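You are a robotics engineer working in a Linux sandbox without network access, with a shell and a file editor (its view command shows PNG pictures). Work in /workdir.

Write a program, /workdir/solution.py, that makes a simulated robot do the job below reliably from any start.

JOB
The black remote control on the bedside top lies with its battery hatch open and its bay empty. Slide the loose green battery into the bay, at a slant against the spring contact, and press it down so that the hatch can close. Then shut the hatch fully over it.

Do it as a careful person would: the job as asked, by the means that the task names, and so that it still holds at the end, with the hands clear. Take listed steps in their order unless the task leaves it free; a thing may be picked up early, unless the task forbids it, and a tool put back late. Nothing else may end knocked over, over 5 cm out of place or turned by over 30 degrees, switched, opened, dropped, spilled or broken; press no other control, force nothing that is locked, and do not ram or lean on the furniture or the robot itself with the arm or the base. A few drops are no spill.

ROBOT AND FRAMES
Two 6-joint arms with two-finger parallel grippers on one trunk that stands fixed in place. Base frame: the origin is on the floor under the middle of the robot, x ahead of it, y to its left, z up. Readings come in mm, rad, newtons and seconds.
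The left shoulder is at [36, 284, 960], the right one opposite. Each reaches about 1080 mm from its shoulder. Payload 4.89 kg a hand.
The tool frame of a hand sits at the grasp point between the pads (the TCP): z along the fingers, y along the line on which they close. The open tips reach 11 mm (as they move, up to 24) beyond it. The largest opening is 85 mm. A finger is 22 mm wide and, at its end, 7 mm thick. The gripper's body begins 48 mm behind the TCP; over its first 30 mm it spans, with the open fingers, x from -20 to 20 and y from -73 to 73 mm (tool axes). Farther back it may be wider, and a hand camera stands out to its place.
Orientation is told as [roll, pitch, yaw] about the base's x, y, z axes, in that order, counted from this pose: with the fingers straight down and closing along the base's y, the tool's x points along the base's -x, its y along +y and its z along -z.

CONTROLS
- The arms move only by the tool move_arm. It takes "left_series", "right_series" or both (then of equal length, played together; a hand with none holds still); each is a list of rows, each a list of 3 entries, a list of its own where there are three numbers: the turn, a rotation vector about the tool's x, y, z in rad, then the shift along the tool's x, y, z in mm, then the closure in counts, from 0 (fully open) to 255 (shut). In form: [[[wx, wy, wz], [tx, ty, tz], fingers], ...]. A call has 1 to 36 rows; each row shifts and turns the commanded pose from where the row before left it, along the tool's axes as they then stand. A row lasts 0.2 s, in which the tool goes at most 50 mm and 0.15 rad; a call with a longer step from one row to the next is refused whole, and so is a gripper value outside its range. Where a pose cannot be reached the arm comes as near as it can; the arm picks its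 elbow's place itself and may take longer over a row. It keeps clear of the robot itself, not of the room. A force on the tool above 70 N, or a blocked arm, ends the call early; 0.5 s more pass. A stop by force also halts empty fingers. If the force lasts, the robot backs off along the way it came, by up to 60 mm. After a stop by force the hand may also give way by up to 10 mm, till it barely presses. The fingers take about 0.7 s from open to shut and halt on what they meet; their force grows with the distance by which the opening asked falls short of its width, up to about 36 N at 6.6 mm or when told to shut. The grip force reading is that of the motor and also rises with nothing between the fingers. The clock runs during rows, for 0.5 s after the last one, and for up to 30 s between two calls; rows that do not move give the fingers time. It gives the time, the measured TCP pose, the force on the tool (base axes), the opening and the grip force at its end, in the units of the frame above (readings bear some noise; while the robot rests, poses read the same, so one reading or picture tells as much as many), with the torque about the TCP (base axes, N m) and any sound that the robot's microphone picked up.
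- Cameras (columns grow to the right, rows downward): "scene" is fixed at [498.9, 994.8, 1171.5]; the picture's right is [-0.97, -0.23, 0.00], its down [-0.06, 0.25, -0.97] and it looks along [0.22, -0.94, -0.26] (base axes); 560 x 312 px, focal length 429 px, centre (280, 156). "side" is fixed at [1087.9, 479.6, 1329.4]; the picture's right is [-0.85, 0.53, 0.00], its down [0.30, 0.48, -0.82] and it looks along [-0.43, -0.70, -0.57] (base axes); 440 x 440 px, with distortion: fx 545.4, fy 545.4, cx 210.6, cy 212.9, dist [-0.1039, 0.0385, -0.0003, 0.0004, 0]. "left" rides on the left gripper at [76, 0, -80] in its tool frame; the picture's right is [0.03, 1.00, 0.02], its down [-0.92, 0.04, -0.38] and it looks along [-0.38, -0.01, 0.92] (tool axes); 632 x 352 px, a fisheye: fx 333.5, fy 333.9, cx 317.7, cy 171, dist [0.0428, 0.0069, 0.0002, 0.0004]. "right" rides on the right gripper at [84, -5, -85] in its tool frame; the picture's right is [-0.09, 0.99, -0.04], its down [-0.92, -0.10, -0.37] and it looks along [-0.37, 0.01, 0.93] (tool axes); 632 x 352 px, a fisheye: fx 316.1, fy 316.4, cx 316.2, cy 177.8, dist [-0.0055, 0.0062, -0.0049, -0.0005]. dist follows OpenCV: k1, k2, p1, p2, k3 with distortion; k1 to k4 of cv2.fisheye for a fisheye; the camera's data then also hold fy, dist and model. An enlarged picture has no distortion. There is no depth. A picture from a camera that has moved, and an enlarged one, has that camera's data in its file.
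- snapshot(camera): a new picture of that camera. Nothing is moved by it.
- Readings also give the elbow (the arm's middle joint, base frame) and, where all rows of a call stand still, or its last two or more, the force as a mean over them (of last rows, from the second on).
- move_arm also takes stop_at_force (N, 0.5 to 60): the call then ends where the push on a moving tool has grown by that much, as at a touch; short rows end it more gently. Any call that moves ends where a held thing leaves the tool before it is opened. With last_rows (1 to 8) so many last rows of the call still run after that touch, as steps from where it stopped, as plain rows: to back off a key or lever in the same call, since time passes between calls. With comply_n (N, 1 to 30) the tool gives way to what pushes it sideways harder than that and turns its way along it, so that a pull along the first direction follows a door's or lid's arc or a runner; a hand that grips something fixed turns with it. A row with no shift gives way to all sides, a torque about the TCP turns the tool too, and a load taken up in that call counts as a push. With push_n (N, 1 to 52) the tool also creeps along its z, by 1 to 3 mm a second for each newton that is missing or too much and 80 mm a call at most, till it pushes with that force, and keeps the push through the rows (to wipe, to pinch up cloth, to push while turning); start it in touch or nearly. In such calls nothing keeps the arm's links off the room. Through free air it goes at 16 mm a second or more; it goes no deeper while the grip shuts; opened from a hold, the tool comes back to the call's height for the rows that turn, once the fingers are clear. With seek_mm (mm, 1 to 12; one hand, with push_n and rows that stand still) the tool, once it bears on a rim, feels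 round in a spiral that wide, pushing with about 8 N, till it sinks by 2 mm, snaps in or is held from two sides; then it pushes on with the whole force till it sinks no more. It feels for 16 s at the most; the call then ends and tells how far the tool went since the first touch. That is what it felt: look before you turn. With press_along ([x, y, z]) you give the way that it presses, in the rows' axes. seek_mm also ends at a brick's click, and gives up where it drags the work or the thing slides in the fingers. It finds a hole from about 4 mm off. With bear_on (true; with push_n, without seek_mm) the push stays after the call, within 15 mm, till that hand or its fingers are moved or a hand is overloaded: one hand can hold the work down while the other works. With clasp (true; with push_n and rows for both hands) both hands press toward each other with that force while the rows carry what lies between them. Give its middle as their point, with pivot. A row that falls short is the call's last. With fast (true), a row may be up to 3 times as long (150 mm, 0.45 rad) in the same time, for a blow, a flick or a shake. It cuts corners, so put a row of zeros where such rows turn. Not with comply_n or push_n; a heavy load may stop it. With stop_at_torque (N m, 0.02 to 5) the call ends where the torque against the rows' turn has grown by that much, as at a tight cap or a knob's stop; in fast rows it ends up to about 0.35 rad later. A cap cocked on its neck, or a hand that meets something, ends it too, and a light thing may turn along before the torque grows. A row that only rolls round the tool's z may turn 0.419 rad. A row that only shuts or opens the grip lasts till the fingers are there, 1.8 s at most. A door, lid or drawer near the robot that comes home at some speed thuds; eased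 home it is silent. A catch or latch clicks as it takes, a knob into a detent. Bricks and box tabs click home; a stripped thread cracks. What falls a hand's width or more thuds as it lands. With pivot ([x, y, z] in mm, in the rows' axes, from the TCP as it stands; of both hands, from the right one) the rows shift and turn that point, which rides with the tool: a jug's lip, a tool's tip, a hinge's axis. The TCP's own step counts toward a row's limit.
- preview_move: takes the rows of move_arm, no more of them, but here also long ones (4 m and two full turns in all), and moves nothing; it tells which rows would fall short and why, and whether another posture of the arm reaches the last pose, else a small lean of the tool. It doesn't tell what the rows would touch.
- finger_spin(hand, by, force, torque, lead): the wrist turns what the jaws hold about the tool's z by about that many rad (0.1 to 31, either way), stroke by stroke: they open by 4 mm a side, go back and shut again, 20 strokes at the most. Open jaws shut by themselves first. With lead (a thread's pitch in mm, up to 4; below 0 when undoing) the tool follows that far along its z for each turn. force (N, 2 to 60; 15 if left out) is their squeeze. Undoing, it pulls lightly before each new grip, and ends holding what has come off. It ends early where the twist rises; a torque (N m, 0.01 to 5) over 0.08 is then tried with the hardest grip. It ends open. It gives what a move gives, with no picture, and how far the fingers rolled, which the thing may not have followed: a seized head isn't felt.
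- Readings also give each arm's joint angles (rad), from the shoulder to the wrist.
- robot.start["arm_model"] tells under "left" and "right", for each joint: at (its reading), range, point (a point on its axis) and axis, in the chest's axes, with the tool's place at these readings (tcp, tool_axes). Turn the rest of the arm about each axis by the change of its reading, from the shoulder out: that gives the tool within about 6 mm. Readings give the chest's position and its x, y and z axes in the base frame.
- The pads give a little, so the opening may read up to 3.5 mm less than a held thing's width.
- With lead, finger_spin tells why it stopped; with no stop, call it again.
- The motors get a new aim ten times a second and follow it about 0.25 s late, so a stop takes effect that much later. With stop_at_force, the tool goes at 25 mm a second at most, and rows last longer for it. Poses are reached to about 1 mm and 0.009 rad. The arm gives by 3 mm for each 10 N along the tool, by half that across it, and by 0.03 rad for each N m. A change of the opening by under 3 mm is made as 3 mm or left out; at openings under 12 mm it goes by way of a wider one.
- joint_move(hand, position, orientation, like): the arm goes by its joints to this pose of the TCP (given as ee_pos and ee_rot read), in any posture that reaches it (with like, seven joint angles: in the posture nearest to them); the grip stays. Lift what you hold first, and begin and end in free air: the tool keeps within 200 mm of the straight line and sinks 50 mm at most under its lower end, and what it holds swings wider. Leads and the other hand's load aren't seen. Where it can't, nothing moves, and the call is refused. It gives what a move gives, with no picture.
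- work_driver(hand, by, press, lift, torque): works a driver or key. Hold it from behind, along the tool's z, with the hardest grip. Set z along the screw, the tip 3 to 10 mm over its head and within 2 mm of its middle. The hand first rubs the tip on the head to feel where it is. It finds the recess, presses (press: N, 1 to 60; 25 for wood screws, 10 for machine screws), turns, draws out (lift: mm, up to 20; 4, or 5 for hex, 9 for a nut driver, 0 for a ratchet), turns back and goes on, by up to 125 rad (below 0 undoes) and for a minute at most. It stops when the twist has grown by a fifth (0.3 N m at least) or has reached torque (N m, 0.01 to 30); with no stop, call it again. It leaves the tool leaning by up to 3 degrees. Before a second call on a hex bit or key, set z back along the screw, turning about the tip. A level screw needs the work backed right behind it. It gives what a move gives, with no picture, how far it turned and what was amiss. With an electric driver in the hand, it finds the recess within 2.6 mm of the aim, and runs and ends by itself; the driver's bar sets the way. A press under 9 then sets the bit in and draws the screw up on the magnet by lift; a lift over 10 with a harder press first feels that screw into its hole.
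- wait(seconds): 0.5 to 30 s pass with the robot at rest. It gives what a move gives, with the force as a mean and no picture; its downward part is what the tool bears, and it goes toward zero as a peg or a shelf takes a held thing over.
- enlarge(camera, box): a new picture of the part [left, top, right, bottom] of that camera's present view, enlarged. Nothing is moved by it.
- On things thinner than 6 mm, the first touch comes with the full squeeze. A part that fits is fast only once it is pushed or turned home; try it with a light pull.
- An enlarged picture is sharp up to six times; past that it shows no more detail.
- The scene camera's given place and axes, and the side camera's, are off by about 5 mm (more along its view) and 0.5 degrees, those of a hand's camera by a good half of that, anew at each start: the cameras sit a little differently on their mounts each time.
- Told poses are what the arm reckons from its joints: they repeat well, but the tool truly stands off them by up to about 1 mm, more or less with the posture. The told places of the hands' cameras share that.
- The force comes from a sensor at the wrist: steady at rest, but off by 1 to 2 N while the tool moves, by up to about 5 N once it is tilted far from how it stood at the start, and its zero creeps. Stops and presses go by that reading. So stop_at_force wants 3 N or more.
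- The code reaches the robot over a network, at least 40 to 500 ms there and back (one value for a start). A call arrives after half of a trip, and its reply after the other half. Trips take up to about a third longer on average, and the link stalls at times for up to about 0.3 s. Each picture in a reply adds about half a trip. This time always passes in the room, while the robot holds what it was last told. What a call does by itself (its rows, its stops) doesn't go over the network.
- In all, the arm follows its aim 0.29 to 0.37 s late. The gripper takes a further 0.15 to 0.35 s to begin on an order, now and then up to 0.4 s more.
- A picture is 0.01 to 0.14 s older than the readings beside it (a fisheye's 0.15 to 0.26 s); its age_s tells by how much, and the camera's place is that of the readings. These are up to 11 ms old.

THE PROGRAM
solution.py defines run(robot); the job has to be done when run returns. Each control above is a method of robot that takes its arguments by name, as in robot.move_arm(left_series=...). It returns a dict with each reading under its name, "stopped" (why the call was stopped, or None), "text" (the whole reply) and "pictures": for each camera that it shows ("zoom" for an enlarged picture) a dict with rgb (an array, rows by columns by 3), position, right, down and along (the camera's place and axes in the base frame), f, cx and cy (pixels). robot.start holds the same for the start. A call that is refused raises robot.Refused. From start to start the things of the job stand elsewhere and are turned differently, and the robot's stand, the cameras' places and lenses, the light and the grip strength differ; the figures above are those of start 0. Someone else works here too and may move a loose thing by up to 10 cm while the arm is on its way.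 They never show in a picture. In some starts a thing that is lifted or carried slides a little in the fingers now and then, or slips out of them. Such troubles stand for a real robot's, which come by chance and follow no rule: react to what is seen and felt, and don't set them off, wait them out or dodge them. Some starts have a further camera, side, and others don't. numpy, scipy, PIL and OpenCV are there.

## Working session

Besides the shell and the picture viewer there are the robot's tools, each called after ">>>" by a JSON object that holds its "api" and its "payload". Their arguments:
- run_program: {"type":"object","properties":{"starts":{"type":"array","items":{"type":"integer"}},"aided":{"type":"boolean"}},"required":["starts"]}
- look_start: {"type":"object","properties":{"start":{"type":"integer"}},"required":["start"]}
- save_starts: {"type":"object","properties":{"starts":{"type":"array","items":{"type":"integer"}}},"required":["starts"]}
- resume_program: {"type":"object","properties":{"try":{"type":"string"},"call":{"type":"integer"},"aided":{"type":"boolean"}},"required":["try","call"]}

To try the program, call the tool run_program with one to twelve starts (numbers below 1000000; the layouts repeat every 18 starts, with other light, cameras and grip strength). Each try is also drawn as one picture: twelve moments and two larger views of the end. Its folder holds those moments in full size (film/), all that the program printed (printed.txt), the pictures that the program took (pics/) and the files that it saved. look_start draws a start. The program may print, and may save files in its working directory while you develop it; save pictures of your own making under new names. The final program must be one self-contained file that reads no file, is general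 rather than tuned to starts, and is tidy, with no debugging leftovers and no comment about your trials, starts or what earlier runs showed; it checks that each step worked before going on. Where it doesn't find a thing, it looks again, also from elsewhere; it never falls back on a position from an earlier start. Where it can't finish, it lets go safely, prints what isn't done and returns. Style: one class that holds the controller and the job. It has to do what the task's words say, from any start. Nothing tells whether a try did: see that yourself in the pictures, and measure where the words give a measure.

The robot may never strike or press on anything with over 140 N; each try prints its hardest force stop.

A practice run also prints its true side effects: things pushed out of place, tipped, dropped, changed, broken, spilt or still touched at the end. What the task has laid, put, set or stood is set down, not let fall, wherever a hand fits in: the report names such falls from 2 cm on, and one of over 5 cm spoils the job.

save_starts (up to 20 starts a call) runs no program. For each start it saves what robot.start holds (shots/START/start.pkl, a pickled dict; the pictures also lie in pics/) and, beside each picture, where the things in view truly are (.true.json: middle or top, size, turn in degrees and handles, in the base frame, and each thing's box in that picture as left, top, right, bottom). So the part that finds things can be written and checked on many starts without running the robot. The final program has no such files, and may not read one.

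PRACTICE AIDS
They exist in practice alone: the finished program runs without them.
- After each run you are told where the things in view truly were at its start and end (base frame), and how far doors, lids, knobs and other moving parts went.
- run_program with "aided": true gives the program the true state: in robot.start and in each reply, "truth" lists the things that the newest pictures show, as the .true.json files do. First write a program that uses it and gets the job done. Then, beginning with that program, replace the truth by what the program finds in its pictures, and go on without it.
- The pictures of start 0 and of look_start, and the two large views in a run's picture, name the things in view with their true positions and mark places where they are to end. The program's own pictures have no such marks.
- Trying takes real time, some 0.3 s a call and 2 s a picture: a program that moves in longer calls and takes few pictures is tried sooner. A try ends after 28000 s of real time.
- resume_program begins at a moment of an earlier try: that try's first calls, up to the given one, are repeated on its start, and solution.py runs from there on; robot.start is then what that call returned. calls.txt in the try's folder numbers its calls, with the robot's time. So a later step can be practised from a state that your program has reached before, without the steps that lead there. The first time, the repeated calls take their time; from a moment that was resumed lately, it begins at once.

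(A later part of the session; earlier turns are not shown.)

```bash
cd /workdir && cat build.sh && cat src/10_head.py src/20_camera.py
```

```text
cd /workdir; cat src/10_head.py src/20_camera.py src/30_class.py src/40_seeing.py src/50_steps.py src/60_job.py "$@" > solution.py; python -c "import solution"
"""Put the loose battery into the remote control and shut its hatch, with the left hand.

Lengths are in mm and angles in rad. A pose of the hand is the point between its
fingertips with the tool's axes. The remote's frame stands on the top under the middle
of the bay, with y toward the display. The battery's frame has y toward its flat end.
Sizes of things are nominal; a common scale is measured along with their places.
"""
import itertools
from types import SimpleNamespace

import cv2
import numpy as np
from scipy import ndimage
from scipy.spatial.transform import Rotation

DEG = np.pi / 180
X, Y, Z = np.eye(3)
DOWN = np.diag([-1.0, 1.0, -1.0])

# The arm and its hand.
UPPER_ARM, FOREARM, WRIST_SIDE, WRIST_LINK, HAND_LENGTH = 425, 392, 134, 100, 266
LINK_RADIUS, SPIN_LIMIT = 52, 3.05
TIP, PAD_HALF, PAD_THICK, WIDE_OPEN = 24, 11, 6.5, 85
PAD_STRIP = np.array([[11.9, 0.7, -38.3], [11.9, 5.6, -12.0]])  # light side of a shut finger
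PAD_RETREAT = 12.9  # by which the fingertips draw back when wide open
GIVE = 0.5  # mm by which the fingertips yield for each newton

# The battery and the remote.
CELL_LENGTH, CELL_RADIUS, NUB = 50.5, 7.1, 1.2
NUB_RELIEF = 0.02  # the flat end shows less than this, the plus end more
SLEEVE_BORDERS = (19.25, 21.2, 22.9)  # green to white to green to metal, from the middle
BAY_END, DISPLAY_END, HALF_WIDTH, RIM, ROUNDING = -34.6, 122.7, 22.4, 20.9, 4.2
BAY_HALF, BAY_FLOOR, SPRING_FACE = 9.4, 3.0, 25.3
BODY = np.array([[-HALF_WIDTH, BAY_END, 0], [HALF_WIDTH, DISPLAY_END, RIM]])
DISPLAY = np.array([[-17.1, 92.1, 22.2], [17.1, 114.3, 22.2]])
KEYS, POWER_KEY = np.array([[-18, 42, 0], [18, 85, 29]]), np.array([0, 76.0, 25.0])
HINGE, HATCH = np.array([0, 27.2, 23.0]), np.array([[-19.2, -68.3, -0.5], [19.2, 0, 1.5]])
SPOTS = np.array([[0, -15, 24.0], [0, 111, 21.0]])  # for a finger, on the shut hatch and the display

# The niche, from the front right corner of the top.
TOP_DEPTH, TOP_WIDTH, SHELF_FRONT, SHELF_WIDTH = 400, 340, 160, 268
SHELF_UNDER, SHELF_OVER = 1.54, 1.59  # in heights of the top
NICHE_BORDERS = [  # two ends of a line, and the side of it on which the wood lies
    ([-3, 15, -1], [-3, 160, -1], X), ([-3, 180, -1], [-3, 325, -1], X),
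    ([-20, -8, -10], [-20, -8, -120], -Y), ([-40, -41, -100], [-40, -41, 200], X + Y),
    ([401, 345, 20], [401, 345, 250], -X - Y)]
TALLEST_THING, VOXEL = 260, 8

# Poses for the first search: shift from the start, lean, azimuth of the lean and yaw (degrees).
SEARCH_POSES = [
    ([0, 0, 70], 34, 165, -12), ([-70, 50, 100], 30, 160, -5), ([20, 100, 70], 36, 145, -25),
    ([0, 100, 110], 22, 135, -30), ([-80, 40, 110], 20, 170, 0), ([0, 0, 90], 18, 160, -10),
    ([-60, 0, 60], 46, 170, -8), ([-90, 70, 90], 46, 155, -20), ([0, 130, 60], 46, 135, -40)]

# Distances that the hand likes to keep.
ROOM_MARGINS = dict(reach=6, spin=3 * DEG, wall=16, shelf=12, things=16, wrist=14)
TOUCH_MARGINS = dict(ROOM_MARGINS, keys=4)
WORK_MARGINS = dict(TOUCH_MARGINS, hatch=4, body=1.5)
TRAVEL_MARGINS = dict(WORK_MARGINS, things=20, hatch=9, keys=8, body=7, top=10)


class Setback(Exception):
    """A step did not work out."""


def turn(axis, angle):
    """Matrices that turn about an axis by one angle or by many."""
    vector = np.asarray(angle, float)[..., None] * axis
    matrix = Rotation.from_rotvec(vector.reshape(-1, 3)).as_matrix()
    return matrix.reshape(vector.shape + (3,))


def unit(v):
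    return v / np.linalg.norm(v, axis=-1, keepdims=True)


def dot(a, b):
    return np.sum(a * b, axis=-1)


def apply(axes, v):
    return (axes @ np.asarray(v, float)[..., None])[..., 0]


def vectors(x, y, z):
    return np.stack(np.broadcast_arrays(x, y, z), -1).astype(float)


def combinations(*choices):
    """One array for each list of choices, together covering all their combinations."""
    return [grid.ravel() for grid in np.meshgrid(*choices, indexing="ij")]


def box_distance(points, low, high):
    out = np.maximum(np.asarray(low) - points, points - np.asarray(high))
    return np.linalg.norm(np.maximum(out, 0), axis=-1) + np.minimum(out.max(-1), 0)


def leaning(lean, toward, yaw):
    """Axes of a downward hand, turned by yaw, whose wrist then leans toward an azimuth."""
    return turn(vectors(-np.sin(toward), np.cos(toward), 0), lean) @ turn(Z, yaw) @ DOWN


def hand_spheres(opening):
    """Rows of x, y, z and radius that cover the hand, counted from its fingertips."""
    half = opening / 2
    finger = [(x, half + y, -2, 2) for x in (-9, 0, 9) for y in (2, 4.5)]
    finger += [(x, half + 6.5, z, 7) for x in (-4, 4) for z in (-13, -24, -34)]
    finger += [(0, half + 20, -48, 14), (0, half + 4, -56, 19), (0, half / 2 + 38, -69, 15),
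               (0, 50, -89, 15), (0, 25, -79, 20), (0, 25, -104, 22)]
    body = [(0, 0, -149, 44), (0, 0, -174, 42), (-38, 0, -122, 23), (-38, 0, -136, 23),
            (86, 0, -123, 25), (55, 0, -142, 12)]
    return np.vstack([finger, np.multiply(finger, [1, -1, 1, 1]), body])


def make_view(picture, mount, tip, axes, opening):
    """A picture of the hand camera with its corrected place, and the tones that are searched."""
    colours = np.asarray(picture["rgb"], np.float32)
    red, green, blue = cv2.split(cv2.GaussianBlur(colours, (0, 0), 0.8))
    return SimpleNamespace(
        eye=picture["position"] + axes @ mount, tip=tip, hand=axes, opening=opening,
        axes=np.array([picture["right"], picture["down"], picture["along"]]).T,
        focal=np.array([picture["f"], picture.get("fy", picture["f"])]),
        centre=np.array([picture["cx"], picture["cy"]]) - 0.5,
        bend=[*picture["dist"][::-1], 1] if picture.get("model") == "fisheye" else None,
        bright=np.log(green + blue + 20), black=-np.log(np.maximum(red - green, 0) + 10),
        green=np.log((green + 4) / (red + 4)), blue=np.log((blue + 4) / (green + 4)))


def project(view, points):
    local = (points - view.eye) @ view.axes
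    plane, depth = local[..., :2], np.maximum(local[..., 2:], 1e-3)
    if view.bend is None:
        return view.centre + view.focal * plane / depth
    radius = np.linalg.norm(plane, axis=-1, keepdims=True) + 1e-9
    angle = np.arctan2(radius, depth)
    return view.centre + view.focal * plane * angle * np.polyval(view.bend, angle ** 2) / radius


def spots_in(view, image, size, count):
    """Directions in a wide view to the plainest bright spots of about this size in pixels."""
    spots = cv2.GaussianBlur(image, (0, 0), size / 4) - cv2.GaussianBlur(image, (0, 0), size)
    rows, columns = np.nonzero(spots == ndimage.maximum_filter(spots, 2 * size + 1))
    plainest = np.argsort(-spots[rows, columns])[:count]
    plane = (np.c_[columns, rows][plainest] - view.centre) / view.focal + 1e-9
    angles = np.linspace(0, 1.3, 200)
    angle = np.interp(np.linalg.norm(plane, axis=1), angles * np.polyval(view.bend, angles ** 2),
                      angles)
    return np.c_[unit(plane) * np.sin(angle)[:, None], np.cos(angle)] @ view.axes.T


def sample(view, image, points):
    """The values of an image where these points show; NaN outside of it."""
    pixels = np.moveaxis(project(view, points)[..., ::-1], -1, 0)
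    return ndimage.map_coordinates(image, pixels, order=1, cval=np.nan)


def behind_hand(view, points):
    spheres = hand_spheres(view.opening)
    centres = view.tip + spheres[:, :3] @ view.hand.T - view.eye
    grazing = np.sqrt(np.maximum(dot(centres, centres) - (spheres[:, 3] + 3) ** 2, 0))
    return (unit(points - view.eye) @ centres.T > grazing)[..., grazing > 60].any(-1)


def behind_box(eye, points, low, high):
    """Whether the sight line to each point meets a box before it, and whether it does at all."""
    crossings = np.array([(corner - eye) / (points - eye + 1e-9) for corner in (low, high)])
    enter, leave = crossings.min(0).max(-1), crossings.max(0).min(-1)
    return (enter < leave) & (enter < 1), enter < leave


def box_outline(eye, low, high, rounding=0.0, counts=(8, 8, 0)):
    """Points on a box's edges, their outward normals across the sight, and which are outline."""
    middle, half = np.add(low, high) / 2, np.subtract(high, low) / 2 - rounding
    spots, along = [], []
    for axis, count in enumerate(counts):
        edges = combinations(np.linspace(-1, 1, count + 2)[1:-1], [-1, 1], [-1, 1])
        spots.append(np.roll(vectors(*edges), axis, 1))
        along += [np.eye(3)[axis]] * 4 * count
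    spots, along = np.vstack(spots), np.array(along)
    points, faces = middle + half * spots, spots * (1 - along)
    normals = unit(np.cross(along, points - eye))
    normals *= np.sign(dot(normals, faces))[:, None]
    return points + rounding * normals, normals, (normals * faces >= 0).all(1)


def placed(origin, axes, parts):
    """Outlines in base coordinates, from those in a thing's own frame."""
    return [(image, origin + points @ axes.T, normals @ axes.T, seen)
            for image, points, normals, seen in parts]


def pad_outline(values, view):
    """The light sides of the fingers. The values are the place of the fingertips."""
    strip = PAD_STRIP + view.opening * np.array([0, 0.5, -PAD_RETREAT / WIDE_OPEN])
    parts = []
    for side in (-1, 1):
        points, normals, seen = box_outline((view.eye - values) @ view.hand,
                                            *np.sort(strip * [1, side, 1], 0), 0, (0, 6, 10))
        parts.append((view.bright, points, normals, seen & (points[:, 2] < strip[1, 2] - 1)))
    return placed(values, view.hand, parts)


def niche_outline(values, view):
    """Where the wood borders on the pale drawer, wardrobe door and wall.

    The values are the place of the top's front right corner, its yaw and its scale.
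    """
    axes = values[4] * turn(Z, values[3])
    eye = (view.eye - values[:3]) @ axes / values[4] ** 2
    parts = []
    for first, last, to_wood in NICHE_BORDERS:
        points = np.linspace(first, last, 12)
        normals = unit(np.cross(points[-1] - points[0], points - eye))
        parts.append((2 * view.green, points, normals * np.sign(normals @ to_wood)[:, None],
                      ~behind_hand(view, values[:3] + points @ axes.T)))
    return placed(values[:3], axes, parts)


def remote_outline(values, view):
    """The display, the body and the hatch of a remote, as far as they show.

    The values are its place, its yaw, its scale and the angle of its hatch.
    """
    axes, swing = values[4] * turn(Z, values[3]), turn(X, -values[5])
    eye = (view.eye - values[:3]) @ axes / values[4] ** 2
    hatch_eye = (eye - HINGE) @ swing
    display = box_outline(eye, *DISPLAY, 0, (12, 12, 0))
    body = box_outline(eye, *BODY, ROUNDING, (8, 24, 2))
    points, normals, seen = box_outline(hatch_eye, *HATCH, 0, (10, 12, 0))
    points, normals = HINGE + points @ swing.T, normals @ swing.T
    seen &= ~behind_box(eye, points + normals, *BODY)[1]
    display[2][:] &= ~behind_box(hatch_eye, (display[0] - HINGE) @ swing, *HATCH)[0]
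    body[2][:] &= ~behind_box(hatch_eye, (body[0] + body[1] - HINGE) @ swing, *HATCH)[1]
    parts = placed(values[:3], axes, [(view.bright, *display), (view.black, *body),
                                      (view.black, points, normals, seen)])
    return [(*part[:3], part[3] & ~behind_hand(view, part[1])) for part in parts]


def battery_outline(values, view):
    """The sides of a battery's green sleeve, and the borders of the bands at its ends.

    The values are its middle, its yaw, its scale and its pitch.
    """
    axes = values[4] * turn(Z, values[3]) @ turn(X, values[5])
    eye = (view.eye - values[:3]) @ axes / values[4] ** 2
    facing = unit(eye * [1, 0, 1])
    graze = np.arccos(min(CELL_RADIUS / np.hypot(eye[0], eye[2]), 1))
    angle, y = combinations([-graze, graze], np.linspace(-17, 17, 12))
    normals = apply(turn(Y, angle), facing)
    parts = [(view.green, CELL_RADIUS * normals + np.outer(y, Y), normals, np.ones(len(y), bool))]
    angle, border = combinations(np.linspace(-55, 55, 8) * DEG, [0] if view.bend else [0, 1, 2])
    radial = apply(turn(Y, angle), facing)
    for side in (-1, 1):
        y = NUB / 2 + side * np.take(SLEEVE_BORDERS, border)
        points = CELL_RADIUS * radial + np.outer(y, Y)
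        normals = unit(np.cross(np.cross(radial, Y), points - eye))
        normals *= (side * (-1) ** border * np.sign(normals[:, 1]))[:, None]
        parts.append((view.green, points, normals, np.ones(len(y), bool)))
    return placed(values[:3], axes, parts)


def contrast(outline, values, shifts, views, width):
    """How plainly each part of an outline stands out, up to 1, for each shift of it."""
    totals, counts = 0, 0
    for view in views:
        steps = []
        for image, points, normals, seen in outline(values, view):
            pairs = points[seen] + np.multiply.outer([-width, width], normals[seen])
            inner, outer = sample(view, image, pairs[:, None] + shifts[:, None])
            steps.append(np.clip((inner - outer) / 0.5, -1, 1))
        totals += np.array([np.nansum(step, 1) for step in steps])
        counts += np.array([np.isfinite(step).sum(1) + 5 for step in steps])
    return (totals / counts).T


def search(outline, guesses, shifts, views, width):
    """The contrast and the values of the plainest outline among all guesses and shifts."""
    scores = np.array([contrast(outline, guess, shifts, views, width).mean(1) for guess in guesses])
    guess, shift = np.unravel_index(scores.argmax(), scores.shape)
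    return scores.max(), np.r_[guesses[guess][:3] + shifts[shift], guesses[guess][3:]]


def varied(values, index, choices):
    """Copies of the values, with each choice in turn for one of them."""
    return [np.r_[values[:index], choice, values[index + 1:]] for choice in choices]


def grid(x, y, z, step):
    """Shifts of up to these amounts either way."""
    return vectors(*combinations(*[np.arange(-(r // step), r // step + 1) * step for r in (x, y, z)]))


def fit(outline, guess, spread, views, reaches):
    """Move an outline onto the edges in the views, which are sought within narrowing reaches.

    Returns the values, and for each part the share of its points that lie on an edge.
    """
    values, spread = np.array(guess, float), np.array(spread, float)

    def places(trial):
        return np.vstack([part[1] for view in views for part in outline(trial, view)])

    for reach in reaches:
        found = []
        for view in views:
            for index, (image, points, normals, seen) in enumerate(outline(values, view)):
                pixel = np.linalg.norm(points.mean(0) - view.eye) / view.focal[0]
                offsets = np.linspace(-1, 1, 41) * (reach + 3 * pixel)
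                tones = sample(view, image, points[:, None] + offsets[:, None] * normals[:, None])
                drop = -6 * ndimage.gaussian_filter1d(tones, 2, order=1, mode="nearest")
                drop = np.nan_to_num(drop * (1 - 0.4 * np.linspace(-1, 1, 41) ** 2))
                seen = seen & np.isfinite(tones).all(1)
                found.append(np.c_[normals, offsets[drop.argmax(1)], seen,
                                   seen & (drop.max(1) > 0.12), np.tile([pixel, index], (len(seen), 1))])
        found = np.vstack(found)
        normals, (offset, seen, sharp, pixel, part) = found[:, :3], found[:, 3:].T
        now = places(values)
        slopes = np.array([dot(places(values + 1e-4 * step) - now, normals) / 1e-4
                           for step in np.diag(spread)]).T
        slopes[sharp == 0] = 0
        tolerance = 0.1 + 0.5 * pixel + 0.12 * reach
        change = np.zeros(len(values))
        for ease in (8, 4, 2, 1, 1):
            weight = sharp / ((ease * tolerance) ** 2 + (offset - slopes @ change) ** 2)
            change = np.linalg.solve(slopes.T * weight @ slopes + 4 * np.eye(len(values)),
                                     slopes.T * weight @ offset - 4 * (values - guess) / spread)
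        values += change * spread
    good = sharp * (np.abs(offset - slopes @ change) < 0.5 + pixel)
    return values, np.bincount(part.astype(int), good) / (np.bincount(part.astype(int), seen) + 2)
```

```bash
cd /workdir && cat src/30_class.py src/40_seeing.py
```

```text
class BatteryJob:
    """The controller of the left arm and the steps of the job."""

    def __init__(self, robot):
        self.robot = robot
        self.reading = robot.start
        self.arm_base = np.add(robot.start["chest position"],
                               robot.start["arm_model"]["left"]["point"][0])
        self.aim_tip, self.aim_axes = self.home = self.tip, self.axes
        self.opening = WIDE_OPEN
        self.clicked = False
        self.random = np.random.default_rng(0)
        self.mount = np.zeros(3)  # shift of the hand camera from its told place
        self.lens = self.view_of(robot.start["pictures"]["left"])
        self.remote = None  # x, y, height of the top, yaw, scale, angle of the hatch
        self.first_spots = None  # where the remote lay before the work
        self.niche = None  # corner and axes of the top
        self.things = None  # distance to the other things, on a grid in the niche
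        self.cell = None  # middle and direction of the battery where it lies
        self.held = None  # the same in the hand's axes, while it is held
        self.taken_at = None  # pose of the hand just above where it took the battery
        self.overview = []  # wide views in which the battery has not been sought yet
        self.touched = False  # whether the hand may have moved the remote since it was measured
        self.levered = self.seated = self.shut = False
        self.folds = 0

    # ---- Readings and plain moves ----

    @property
    def axes(self):
        return Rotation.from_euler("xyz", self.reading["left_ee_rot"]).as_matrix() @ DOWN

    @property
    def tip(self):
        return self.reading["left_ee_pos"] + TIP * self.axes[:, 2]

    @property
    def force(self):
        return np.array(self.reading["left_ft_force"])

    @property
    def scale(self):
        return self.remote[4]

    @property
    def remote_axes(self):
        return turn(Z, self.remote[3])

    def on_remote(self, points):
        """Base coordinates of nominal points of the remote."""
        return self.remote[:3] + self.scale * apply(self.remote_axes, points)

    def in_remote(self, points):
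        return (points - self.remote[:3]) @ self.remote_axes / self.scale

    def in_niche(self, points):
        return (points - self.niche[0]) @ self.niche[1]

    def follow(self, tips, axes, step=18.0, touch=None, rest=2):
        """Go straight from pose to pose. With a touch force, tell whether it was met."""
        counts = int(round(np.clip(255 - 3 * self.opening, 0, 255)))
        start, now = self.aim_tip, self.aim_axes
        tcp = start - TIP * now[:, 2]
        rows = []
        for tip, goal in zip(tips, axes):
            spin = Rotation.from_matrix(now.T @ goal).as_rotvec()
            shift = tip - TIP * goal[:, 2] - tcp
            count = int(max(np.linalg.norm(shift) / step, np.linalg.norm(spin) / 0.145)) + 1
            for _ in range(count):
                rows.append([(spin / count).tolist(), (shift @ now / count).tolist(), counts])
                now = now @ turn(spin, 1 / count)
            tcp = tcp + shift
        rows += [[[0, 0, 0], [0, 0, 0], counts]] * rest
        options = {"stop_at_force": touch} if touch else {}
        for first in range(0, len(rows), 36):
            self.reading = self.robot.move_arm(left_series=rows[first:first + 36], **options)
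            self.clicked |= "click" in self.reading["text"]
            stopped = self.reading["stopped"]
            if stopped and touch and "as was asked" in stopped:
                way = unit(tips[-1] - start)
                self.aim_tip = start + way * dot(way, self.tip - start)
                return True
            if stopped:
                self.aim_tip, self.aim_axes = self.tip, self.axes
                raise Setback(stopped)
        self.aim_tip, self.aim_axes = np.array(tips[-1]), np.array(axes[-1])
        return False

    def move(self, tip, **options):
        return self.follow([tip], [self.aim_axes], **options)

    def shift(self, by, **options):
        return self.move(self.aim_tip + by, **options)

    def set_fingers(self, opening):
        if opening != self.opening:
            self.opening = opening
            self.move(self.aim_tip, rest=0)

    def resting_force(self):
        self.reading = self.robot.wait(seconds=0.5)
        return self.force

    # ---- Reach and clearance ----

    def wrist(self, tips, pointing):
        """The wrist's middle from the arm's base, the arm's heading and left, the link's axis."""
        middle = tips - HAND_LENGTH * pointing - self.arm_base
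        angle = (np.arctan2(middle[..., 1], middle[..., 0])
                 + np.arcsin(np.minimum(WRIST_SIDE / np.linalg.norm(middle[..., :2], axis=-1), 1)))
        heading = vectors(np.cos(angle), np.sin(angle), 0)
        left = np.cross(Z, heading)
        return middle, heading, left, unit(np.cross(pointing, left))

    def spin(self, tips, axes):
        """Angle of the last joint at these poses."""
        link = self.wrist(tips, axes[..., 2])[3]
        return np.arctan2(dot(axes[..., 0], np.cross(axes[..., 2], link)),
                          -dot(axes[..., 0], link))

    def links(self, tips, axes):
        """Points along the wrist and forearm at these poses, and the reach left over."""
        pointing = axes[..., 2]
        middle, heading, left, link = self.wrist(tips, pointing)
        bend = middle - WRIST_LINK * link
        end = bend + WRIST_SIDE * left
        span = np.linalg.norm(end, axis=-1)
        spread = (UPPER_ARM ** 2 + span ** 2 - FOREARM ** 2) / (2 * UPPER_ARM * span)
        rise = (np.arcsin(end[..., 2] / span) + np.arccos(np.clip(spread, -1, 1)))[..., None]
        elbow = UPPER_ARM * (np.cos(rise) * heading + np.sin(rise) * Z)
        points = [middle + d * pointing for d in (-15, 20, 60)]
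        points += [middle - d * link for d in (50, 110)] + [bend + d * left for d in (45, 90, 140)]
        points += [end + part * (elbow - end) for part in (0.12, 0.25, 0.4, 0.6)]
        return self.arm_base + np.stack(points, -2), UPPER_ARM + FOREARM - span

    def clearances(self, tips, axes, opening, hatch=None):
        """Least distances of the hand, what it holds and the arm to all that is around."""
        spheres = hand_spheres(opening)
        if self.held is not None and hatch is None:
            along = self.held[0] + np.outer([-20, 0, 20], self.held[1]) * self.scale
            spheres = np.vstack([spheres, np.c_[along, np.full(3, CELL_RADIUS + 1)]])
        links, reach = self.links(tips, axes)
        points = np.concatenate(
            [tips[..., None, :] + spheres[:, :3] @ np.swapaxes(axes, -1, -2), links], -2)
        radii = np.r_[spheres[:, 3], np.full(links.shape[-2], LINK_RADIUS)]
        top, scale = self.remote[2], self.scale
        local = self.in_remote(points)
        angle = self.remote[5] if hatch is None else hatch
        other_hand = np.array(self.reading["right_ee_pos"])
        distances = {
            "top": points[..., 2] - top,
            "wrist": np.where(radii > 10, points[..., 2] - top, np.inf),
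            "body": scale * box_distance(local, *BODY),
            "hatch": scale * box_distance((local - HINGE) @ turn(X, -angle), *HATCH),
            "keys": scale * box_distance(local, *KEYS),
            "wall": box_distance(points, other_hand - [300, 200, 30], other_hand + [60, 80, 400]),
        }
        if self.niche is not None:
            inside = self.in_niche(points)
            distances["wall"] = np.minimum.reduce([
                distances["wall"], TOP_DEPTH * scale - inside[..., 0],
                box_distance(inside, [-45, -900, -900], [900, 0, 2000])])
            distances["shelf"] = box_distance(
                inside, [SHELF_FRONT * scale, 0, (SHELF_UNDER - 1) * top],
                [900, SHELF_WIDTH * scale, (SHELF_OVER - 1) * top])
            distances["things"] = self.distance_to_things(points)
        found = {name: (d - radii).min(-1) for name, d in distances.items()}
        return dict(found, reach=reach, spin=SPIN_LIMIT - np.abs(self.spin(tips, axes)))

    def slack(self, tips, axes, opening, margins, hatch=None):
        """The share of its margins that each pose keeps: 1 is enough, 0 a collision."""
        axes = np.broadcast_to(axes, tips.shape + (3,))
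        found = self.clearances(tips, axes, opening, hatch)
        return np.min([found[name] / margins[name] for name in margins if name in found], 0)

    @staticmethod
    def best(slack, cost, purpose):
        """Index of the cheapest choice, where lack of room costs dearly."""
        index = np.argmin(cost + 300 * np.maximum(1 - slack, 0) + 1e4 * (slack < 0.15))
        if slack[index] < 0.15:
            raise Setback(f"there is no room to {purpose}")
        return index

    def path_poses(self, places):
        """Poses from rows of: fingertips, level part of the pointing direction, last joint."""
        tips, level, spin = places[..., :3], places[..., 3:5], places[..., 5:]
        upright = np.sqrt(np.maximum(1 - dot(level, level), 0.05))
        pointing = unit(vectors(level[..., 0], level[..., 1], -upright))
        link = self.wrist(tips, pointing)[3]
        across = np.sin(spin) * np.cross(pointing, link) - np.cos(spin) * link
        return tips, np.stack([across, np.cross(pointing, across), pointing], -1)

    def travel(self, tip, axes, exact=True):
        """Go to a pose through free air, by way of two points found by random search."""
        ends = np.array([np.r_[p, a[:2, 2], self.spin(p, a)]
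                         for p, a in ((self.aim_tip, self.aim_axes), (tip, axes))])
        weights = np.array([1, 1, 1, 170, 170, 50])
        opening = self.reading["left_grip_width"]
        at_ends = self.slack(*self.path_poses(ends), opening, TRAVEL_MARGINS)
        parts = np.linspace(0, 1, 20)[:, None]
        routes = np.linspace(ends[0], ends[1], 4)[None]
        for attempt in range(12):
            places = routes[:, :-1, None] + parts * np.diff(routes, axis=1)[:, :, None]
            slack = self.slack(*self.path_poses(places), opening, TRAVEL_MARGINS)
            from_ends = np.linalg.norm((places[..., None, :] - ends) * weights, axis=-1)
            lack = np.maximum(np.minimum((at_ends + from_ends / 120).min(-1), 1) - 0.08 - slack, 0)
            cost = (np.linalg.norm(np.diff(routes, axis=1) * weights, axis=-1).sum(1)
                    + 3000 * lack.max((1, 2)) + 1500 * np.maximum(1 - slack, 0).mean((1, 2)))
            if self.held is not None:
                cost += 3 * routes[..., 2].max(1) + 3 * routes[..., 2].mean(1)
            index = np.argmin(cost)
            route, kept, free = routes[index], slack[index].min(), not lack[index].any()
            if free and attempt not in (1, 2, 3):
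                break
            routes = np.repeat(route[None], 60, 0)
            spread = self.random.uniform(4, 25 if free else 80, (59, 1, 1))
            routes[1:, 1:3] += spread * self.random.normal(size=(59, 2, 6)) / weights
            routes[30:, 1:3] = ends + spread[29:] * (
                self.random.normal(size=(30, 1, 6)) + [-0.7, 0.3, 0.7, 0.3, 0, 0]) / weights
        if kept < min(at_ends.min() - 0.15, 0.3):
            raise Setback("there is no free way for the hand")
        places = []
        for a, b in zip(route, route[1:]):
            count = max(np.linalg.norm((b - a)[:3]) / 15, np.linalg.norm((b - a)[3:]) / 0.11)
            places.extend(np.linspace(a, b, int(count) + 2)[1:])
        self.follow(*self.path_poses(np.array(places)))
        if np.linalg.norm(self.tip - tip) > 4 or np.abs(self.axes - axes).max() > 0.05:
            print('SHORT', (self.tip - tip).round(), np.round(self.reading['left_joint angles'], 1), self.reading['text'][:150])
            if exact:
                raise Setback("the hand fell short of its aim")

    def look_from(self, target, direction, distance, yaw, angles=(12, 22)):
        """Bring the camera to look at a target from about this direction, at about this yaw."""
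        lean, toward, yaws, away, angle = combinations(
            np.arange(0, 51, 10) * DEG, np.arange(45, 271, 22.5) * DEG,
            yaw + np.arange(-60, 61, 20) * DEG, distance * np.array([1, 1.2, 1.5]),
            np.array(angles) * DEG)
        axes = leaning(lean, toward, yaws)
        sight = apply(axes, vectors(-np.sin(angle), 0, np.cos(angle)))
        tips = target - away[:, None] * sight - apply(axes, [80, 0, -82 - TIP])
        cost = (np.arccos(np.clip(-sight @ unit(direction), -1, 1)) + 0.3 * np.abs(yaws - yaw)
                + 0.1 * lean) / DEG + 40 * away / distance
        if self.things is not None:
            line = target - (away[:, None] * np.linspace(0.1, 1, 12))[..., None] * sight[:, None]
            free = self.distance_to_things(line).min(1)
            cost += 2 * np.maximum(30 - free, 0)
        slack = self.slack(tips, axes, self.reading["left_grip_width"], TRAVEL_MARGINS) / 1.5
        index = self.best(slack, cost, "look at the work")
        self.travel(tips[index], axes[index], exact=False)

    # ---- Seeing ----

    def view_of(self, picture):
        return make_view(picture, self.mount, self.tip, self.axes, self.reading["left_grip_width"])

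    def wide_view(self):
        self.reading = self.robot.snapshot(camera="left")
        return self.view_of(self.reading["pictures"]["left"])

    def close_view(self, points):
        """An enlarged picture of these points, or a wide one if they are out of sight."""
        lens = self.lens
        pixels = project(lens, lens.tip + (points - self.tip) @ self.axes @ lens.hand.T)
        box = np.clip([pixels.min(0) - 16, pixels.max(0) + 16], 0, lens.bright.shape[::-1])
        try:
            self.reading = self.robot.enlarge(camera="left", box=box.astype(int).ravel().tolist())
        except self.robot.Refused:
            return self.wide_view()
        return self.view_of(self.reading["pictures"]["zoom"])

    def remote_view(self):
        corners = vectors(*combinations([-28, 28], [BAY_END - 10, DISPLAY_END + 8], [0, RIM]))
        edge = HINGE + apply(turn(X, -self.remote[5]), vectors([-22, 22], HATCH[0, 1], 0))
        return self.close_view(self.on_remote(np.vstack([corners, edge])))

    def calibrate_camera(self):
        """Find from the fingers how the camera sits on the hand, and tell whether that worked."""
        views = []
        for opening, sides in ((WIDE_OPEN, [-1]), (WIDE_OPEN, [1]), (0, [-1, 1])):
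            self.set_fingers(opening)
            side, y, z = combinations(sides, [0, 10], [0, -42])
            pad = vectors(PAD_HALF, side * (opening / 2 + y), z - PAD_RETREAT * (opening > 0))
            views.append(self.close_view(self.tip + pad @ self.axes.T))
        guess = search(pad_outline, [self.tip], grid(9, 9, 10.5, 1.5), views, 1.2)[1]
        tip, shares = fit(pad_outline, guess, [5, 5, 5], views, (2, 1, 0.5))
        if shares.min() > 0.65:
            self.mount = self.mount + (self.tip - tip) @ self.axes
        return shares.min() > 0.65

    def spot_remote(self, views):
        """Seek the remote behind the reddest spots of wide views, and tell whether it is there."""
        known = self.remote is not None
        height, scale, hatch = self.remote[[2, 4, 5]] if known else (690, 1, 107 * DEG)
        rises = np.zeros(1) if known else np.arange(-170, 171, 5)
        found = []
        for view in views:
            for ray in spots_in(view, -view.green, 10, 5):
                key = view.eye + ray * (height + POWER_KEY[2] - view.eye[2]) / ray[2]
                guesses = [np.r_[key - scale * turn(Z, yaw) @ POWER_KEY, yaw, scale, hatch]
                           for yaw in np.arange(-49, 50, 7) * DEG]
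                if ray[2] < -0.2:
                    found.append(search(remote_outline, guesses, np.outer(rises, ray / ray[2]),
                                        views, 4))
        for _, guess in sorted(found, key=lambda entry: -entry[0])[:4]:
            guess = search(remote_outline, varied(guess, 4, np.arange(0.91, 1.1, 0.03)),
                           grid(6, 9, 6, 3), views, 3)[1]
            values, shares = fit(remote_outline, guess, [20, 20, 20, 0.2, 0.1, 0.2], views,
                                 (6, 4, 2, 1))
            if shares[:2].min() > 0.55 and abs(values[4] - 1) < 0.18:
                self.remote = np.r_[values[:2], height, values[3], scale, hatch] if known else values
                return True
        return False

    def fit_remote(self, views):
        """Measure the remote near its expected place, and tell whether it is there."""
        guesses = varied(self.remote, 3, self.remote[3] + np.arange(-16, 17, 4) * DEG)
        guess = search(remote_outline, guesses, grid(18, 18, 0, 3), views, 2.5)[1]
        free = 1 if self.first_spots is None else 1e-4
        spread = [8, 8, 8 * free, 0.1, 0.1 * free, 0.1]
        guess = fit(remote_outline, guess, spread, views, (5, 3, 2))[0]
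        guess = search(remote_outline, varied(guess, 5, np.arange(0, 114, 2) * DEG), np.zeros((1, 3)),
                       views, 1.5)[1]
        values, shares = fit(remote_outline, guess, spread, views, (2, 1, 1, 0.5))
        self.shares = shares
        if shares[0] < 0.6 or shares[1] < 0.3:
            return False
        self.remote = values
        return True

    def measure_remote(self):
        """Measure the remote from two sides. If it is not where expected, seek it anew."""
        before = self.on_remote(SPOTS)
        for attempt in range(4):
            views, wide = [], []
            for side in (-1, 1):
                self.look_from(self.on_remote([0, 44, 30]),
                               self.remote_axes @ [-0.45 - 0.15 * attempt, 0.2 + 0.35 * side, 1],
                               210 + 40 * attempt, self.remote[3] - side * 20 * DEG)
                views.append(self.remote_view())
                if attempt:
                    wide.append(self.wide_view())
            if self.fit_remote(views):
                if self.first_spots is None:
                    self.first_spots = self.on_remote(SPOTS)
                elif not self.touched:  # where someone else has laid it is now its place
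                    self.first_spots += self.on_remote(SPOTS) - before
                self.touched = False
                return views
            self.spot_remote(wide)
        raise Setback("the remote is not to be seen")

    def confirm_remote(self):
        """Make sure, just before touching it, that the remote still lies where it was measured."""
        view = self.wide_view()
        points = self.on_remote(vectors(*combinations([-16, 16], np.arange(-28, 90, 6), [RIM])))
        bare = sample(view, self.wood_in(view), points[~behind_hand(view, points)])
        if np.nansum(bare) > 4 + 0.3 * np.isfinite(bare).sum():
            raise Setback("the remote has been moved")
        self.touched = True

    def fit_niche(self, views):
        """Find the corner of the top that the remote lies on, and tell whether that worked."""
        guesses = [np.r_[self.remote[:3] - [160, 160, 0], yaw, self.scale]
                   for yaw in np.arange(-15, 16, 2.5) * DEG]
        guess = search(niche_outline, guesses, grid(160, 160, 0, 8), views, 8)[1]
        values, shares = fit(niche_outline, guess, [20, 20, 0.01, 0.1, 0.02], views, (10, 6, 3))
        self.shares = shares
        if shares.mean() > 0.5:
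            self.niche = values[:3], turn(Z, values[3])
        return shares.mean() > 0.5

    def wood_in(self, view):
        """A mask of the pixels that have the colour of the top."""
        x, y = combinations(np.arange(10, TOP_DEPTH, 12), np.arange(10, TOP_WIDTH, 12))
        points = self.niche[0] + self.scale * vectors(x, y, 0) @ self.niche[1].T
        points = points[~behind_hand(view, points)]
        green, blue, bright = (np.nanmedian(sample(view, image, points))
                               for image in (view.green, view.blue, view.bright))
        strength = view.green / green
        wood = ((strength > 0.55) & (strength < 1.7) & (np.abs(view.blue - strength * blue) < 0.16)
                & (view.bright > bright - 1.3))
        return ndimage.minimum_filter(wood, 3).astype(np.float32)

    def map_things(self, views):
        """Carve out of the niche all space through which some view shows the wood behind it."""
        size = np.array([TOP_DEPTH * self.scale, TOP_WIDTH * self.scale, TALLEST_THING])
        inside = VOXEL * np.moveaxis(np.indices((size / VOXEL).astype(int) + 1), 0, -1)
        points = self.niche[0] + inside @ self.niche[1].T
        clear, covered = 0, 0
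        for view in views:
            wood = sample(view, self.wood_in(view), points)
            sight = inside - self.in_niche(view.eye) + 1e-9
            exits = ((size + 400 * Z) * (sight > 0) - inside) / sight
            behind = inside + sight * exits.min(-1, keepdims=True)
            backed = (behind[..., 0] > 2) & (behind[..., 1] < size[1] - 2)
            free = ~behind_hand(view, points)
            eye, local = self.in_remote(view.eye), self.in_remote(points)
            swing = turn(X, -self.remote[5])
            free &= ~behind_box(eye, local, BODY[0] - 5, BODY[1] + 8)[1]
            free &= ~behind_box((eye - HINGE) @ swing, (local - HINGE) @ swing,
                                HATCH[0] - 5, HATCH[1] + 5)[1]
            clear += free & (wood > 0.9)
            covered += free & backed & (wood < 0.5)
        votes = np.where(covered >= 2 + 2 * clear, 1, -0.5 * np.minimum(clear, 2))
        votes[inside[..., 2] < 12] = 0
        support = np.cumsum(votes, axis=2)
        heights = ndimage.grey_opening(support.argmax(2) * (support.max(2) > 2), 2)[..., None]
        solid = (heights > 0) & (inside[..., 2] <= VOXEL * heights + 24)
        solid[-1, 0, 0] = True
        self.things = VOXEL * (ndimage.distance_transform_edt(~solid) - 0.5)

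    def distance_to_things(self, points):
        """Distance to the other things. Until they are mapped, they may fill the whole niche."""
        inside = self.in_niche(points)
        if self.things is None:
            return box_distance(inside, 0, [TOP_DEPTH, TOP_WIDTH * self.scale, TALLEST_THING - 20])
        near = np.clip(inside, 0, VOXEL * (np.array(self.things.shape) - 1))
        distance = ndimage.map_coordinates(self.things, np.moveaxis(near / VOXEL, -1, 0), order=1)
        return np.hypot(distance + VOXEL, np.linalg.norm(inside - near, axis=-1)) - VOXEL

    def spot_battery(self, views):
        """Poses on the top that look like the battery in wide views, the plainest first."""
        height = self.remote[2] + self.scale * CELL_RADIUS
        shifts = np.vstack([grid(20, 20, 0, 4) + rise * Z for rise in (0, RIM / 2, RIM)])
        found, tried = [], []
        for view in views:
            for ray in spots_in(view, np.minimum(view.green, 0.5), 20, 12):
                middle = view.eye + ray * (height - view.eye[2]) / ray[2]
                outside = box_distance(self.in_niche(middle) / self.scale, 0, [TOP_DEPTH, TOP_WIDTH, 9])
                if ray[2] < 0 and outside < 25 and all(np.linalg.norm(middle - p) > 10 for p in tried):
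                    tried.append(middle)
                    guesses = [np.r_[middle, yaw, self.scale, 0] for yaw in np.arange(0, 180, 15) * DEG]
                    found.append(search(battery_outline, guesses, shifts, views, 3))
        poses = []
        for score, pose in sorted(found, key=lambda entry: -entry[0]):
            if score > 0.3 and all(np.linalg.norm(pose[:3] - p[:3]) > 30 for p in poses):
                poses.append(pose)
        return poses[:3]

    def battery_view(self, middle):
        return self.close_view(middle + grid(32, 32, 0, 32))

    def battery_pose(self, middle, direction):
        return np.r_[middle, np.arctan2(-direction[0], direction[1]), self.scale,
                     np.arcsin(direction[2])]

    def fit_battery(self, guesses, shifts, spread, views):
        """The middle and direction of the battery near these poses, or None."""
        guess = search(battery_outline, guesses, shifts, views, 1)[1]
        guess = fit(battery_outline, guess, spread, views, (1.5, 1))[0]
        along = turn(Z, guess[3]) @ turn(X, guess[5]) @ Y
        guess = search(battery_outline, [guess], np.outer(np.arange(-5, 5.1, 0.25), along), views, 0.7)[1]
        values, shares = fit(battery_outline, guess, spread, views, (0.5, 0.5))
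        self.shares = shares
        if shares[0] > 0.4 and shares[1:].max() > 0.5:
            return values[:3], turn(Z, values[3]) @ turn(X, values[5]) @ Y
        return None

    def nub_at(self, middle, outward, views):
        """How much relief shows in the middle of one end of the battery; NaN if it is hidden."""
        end = middle + self.scale * (CELL_LENGTH - NUB) / 2 * outward
        across = unit(np.cross(outward, Z))
        u, v = np.meshgrid(*[np.linspace(-3.5, 3.5, 15)] * 2)
        points = end + u[..., None] * across + v[..., None] * np.cross(across, outward)
        reliefs = [np.nan]
        for view in views:
            if dot(unit(view.eye - end), outward) > 0.35 and not behind_hand(view, end):
                relief = ndimage.gaussian_laplace(sample(view, view.bright, points), 1, mode="nearest")
                reliefs.append(np.abs(relief[np.hypot(u, v) < 3.3]).mean())
        return np.fmax.reduce(reliefs)

    def measure_battery(self, pose):
        """Look at what may be the battery from both ends, and tell whether it is."""
        views = []
        for yaw in (pose[3], pose[3] + np.pi):
            outward = turn(Z, yaw) @ Y
            self.look_from(pose[:3], outward + Z, 170, np.arctan2(-outward[1], -outward[0]), (14, 24))
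            views.append(self.battery_view(pose[:3]))
        return self.judge_battery(pose, views)

    def judge_battery(self, pose, views):
        raised = pose[2] > self.remote[2] + 2 * CELL_RADIUS
        guesses = [pose + [0, 0, 0, yaw, 0, pitch] for yaw in np.array([-8, 0, 8]) * DEG
                   for pitch in np.array([0, -13, 13, -26, 26] if raised else [0]) * DEG]
        cell = self.fit_battery(guesses, grid(6, 6, 10 if raised else 0, 1.2),
                                [5, 5, 5, 0.2, 1e-4, 0.2 if raised else 1e-4], views)
        if cell is None:
            return False
        ahead, behind = np.nan_to_num([self.nub_at(cell[0], side * cell[1], views) for side in (1, -1)],
                                      nan=NUB_RELIEF)
        self.reliefs = ahead, behind
        if ahead > behind:
            cell = cell[0] + self.scale * NUB * cell[1], -cell[1]
        self.cell = cell
        return max(ahead, behind) > 1.5 * min(ahead, behind)

    def confirm_battery(self):
        """Measure the battery once more from just above it."""
        pose = self.battery_pose(*self.cell)
        self.cell = self.fit_battery(varied(pose, 3, pose[3] + np.array([-6, 0, 6]) * DEG),
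                                     grid(10, 10, 0, 1.2), [5, 5, 0.01, 0.2, 1e-4, 1e-4],
                                     [self.battery_view(pose[:3])])
        if self.cell is None:
            raise Setback("the battery is no longer where it lay")

    def measure_held(self):
        """Measure how the battery sits in the fingers, and tell how far its flat end has slid."""
        middle, direction = self.tip + self.axes @ self.held[0], self.axes @ self.held[1]
        view = self.battery_view(middle)
        closing = self.axes[:, 1]
        guesses = [self.battery_pose(middle, twist @ direction)
                   for twist in turn(closing, np.arange(-16, 17) * DEG)]
        shifts = np.outer(np.arange(-9, 9.1, 0.3), unit(np.cross(closing, middle - view.eye)))
        score, pose = search(battery_outline, guesses, shifts, [view], 0.7)
        if score < search(battery_outline, [guesses[16]], np.zeros((1, 3)), [view], 0.7)[0] + 0.12 or score < 0.25:
            return 0
        now = turn(Z, pose[3]) @ turn(X, pose[5]) @ Y
        self.held = (pose[:3] - self.tip) @ self.axes, now @ self.axes
        return np.linalg.norm(pose[:3] - middle + CELL_LENGTH / 2 * (now - direction))

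    def battery_in_bay(self, views):
        crest = self.on_remote(vectors(0, np.linspace(-14, 8, 12), BAY_FLOOR + 2 * CELL_RADIUS))
        return any(np.mean(sample(view, view.green, crest) > 0.2) > 0.8 for view in views)
```

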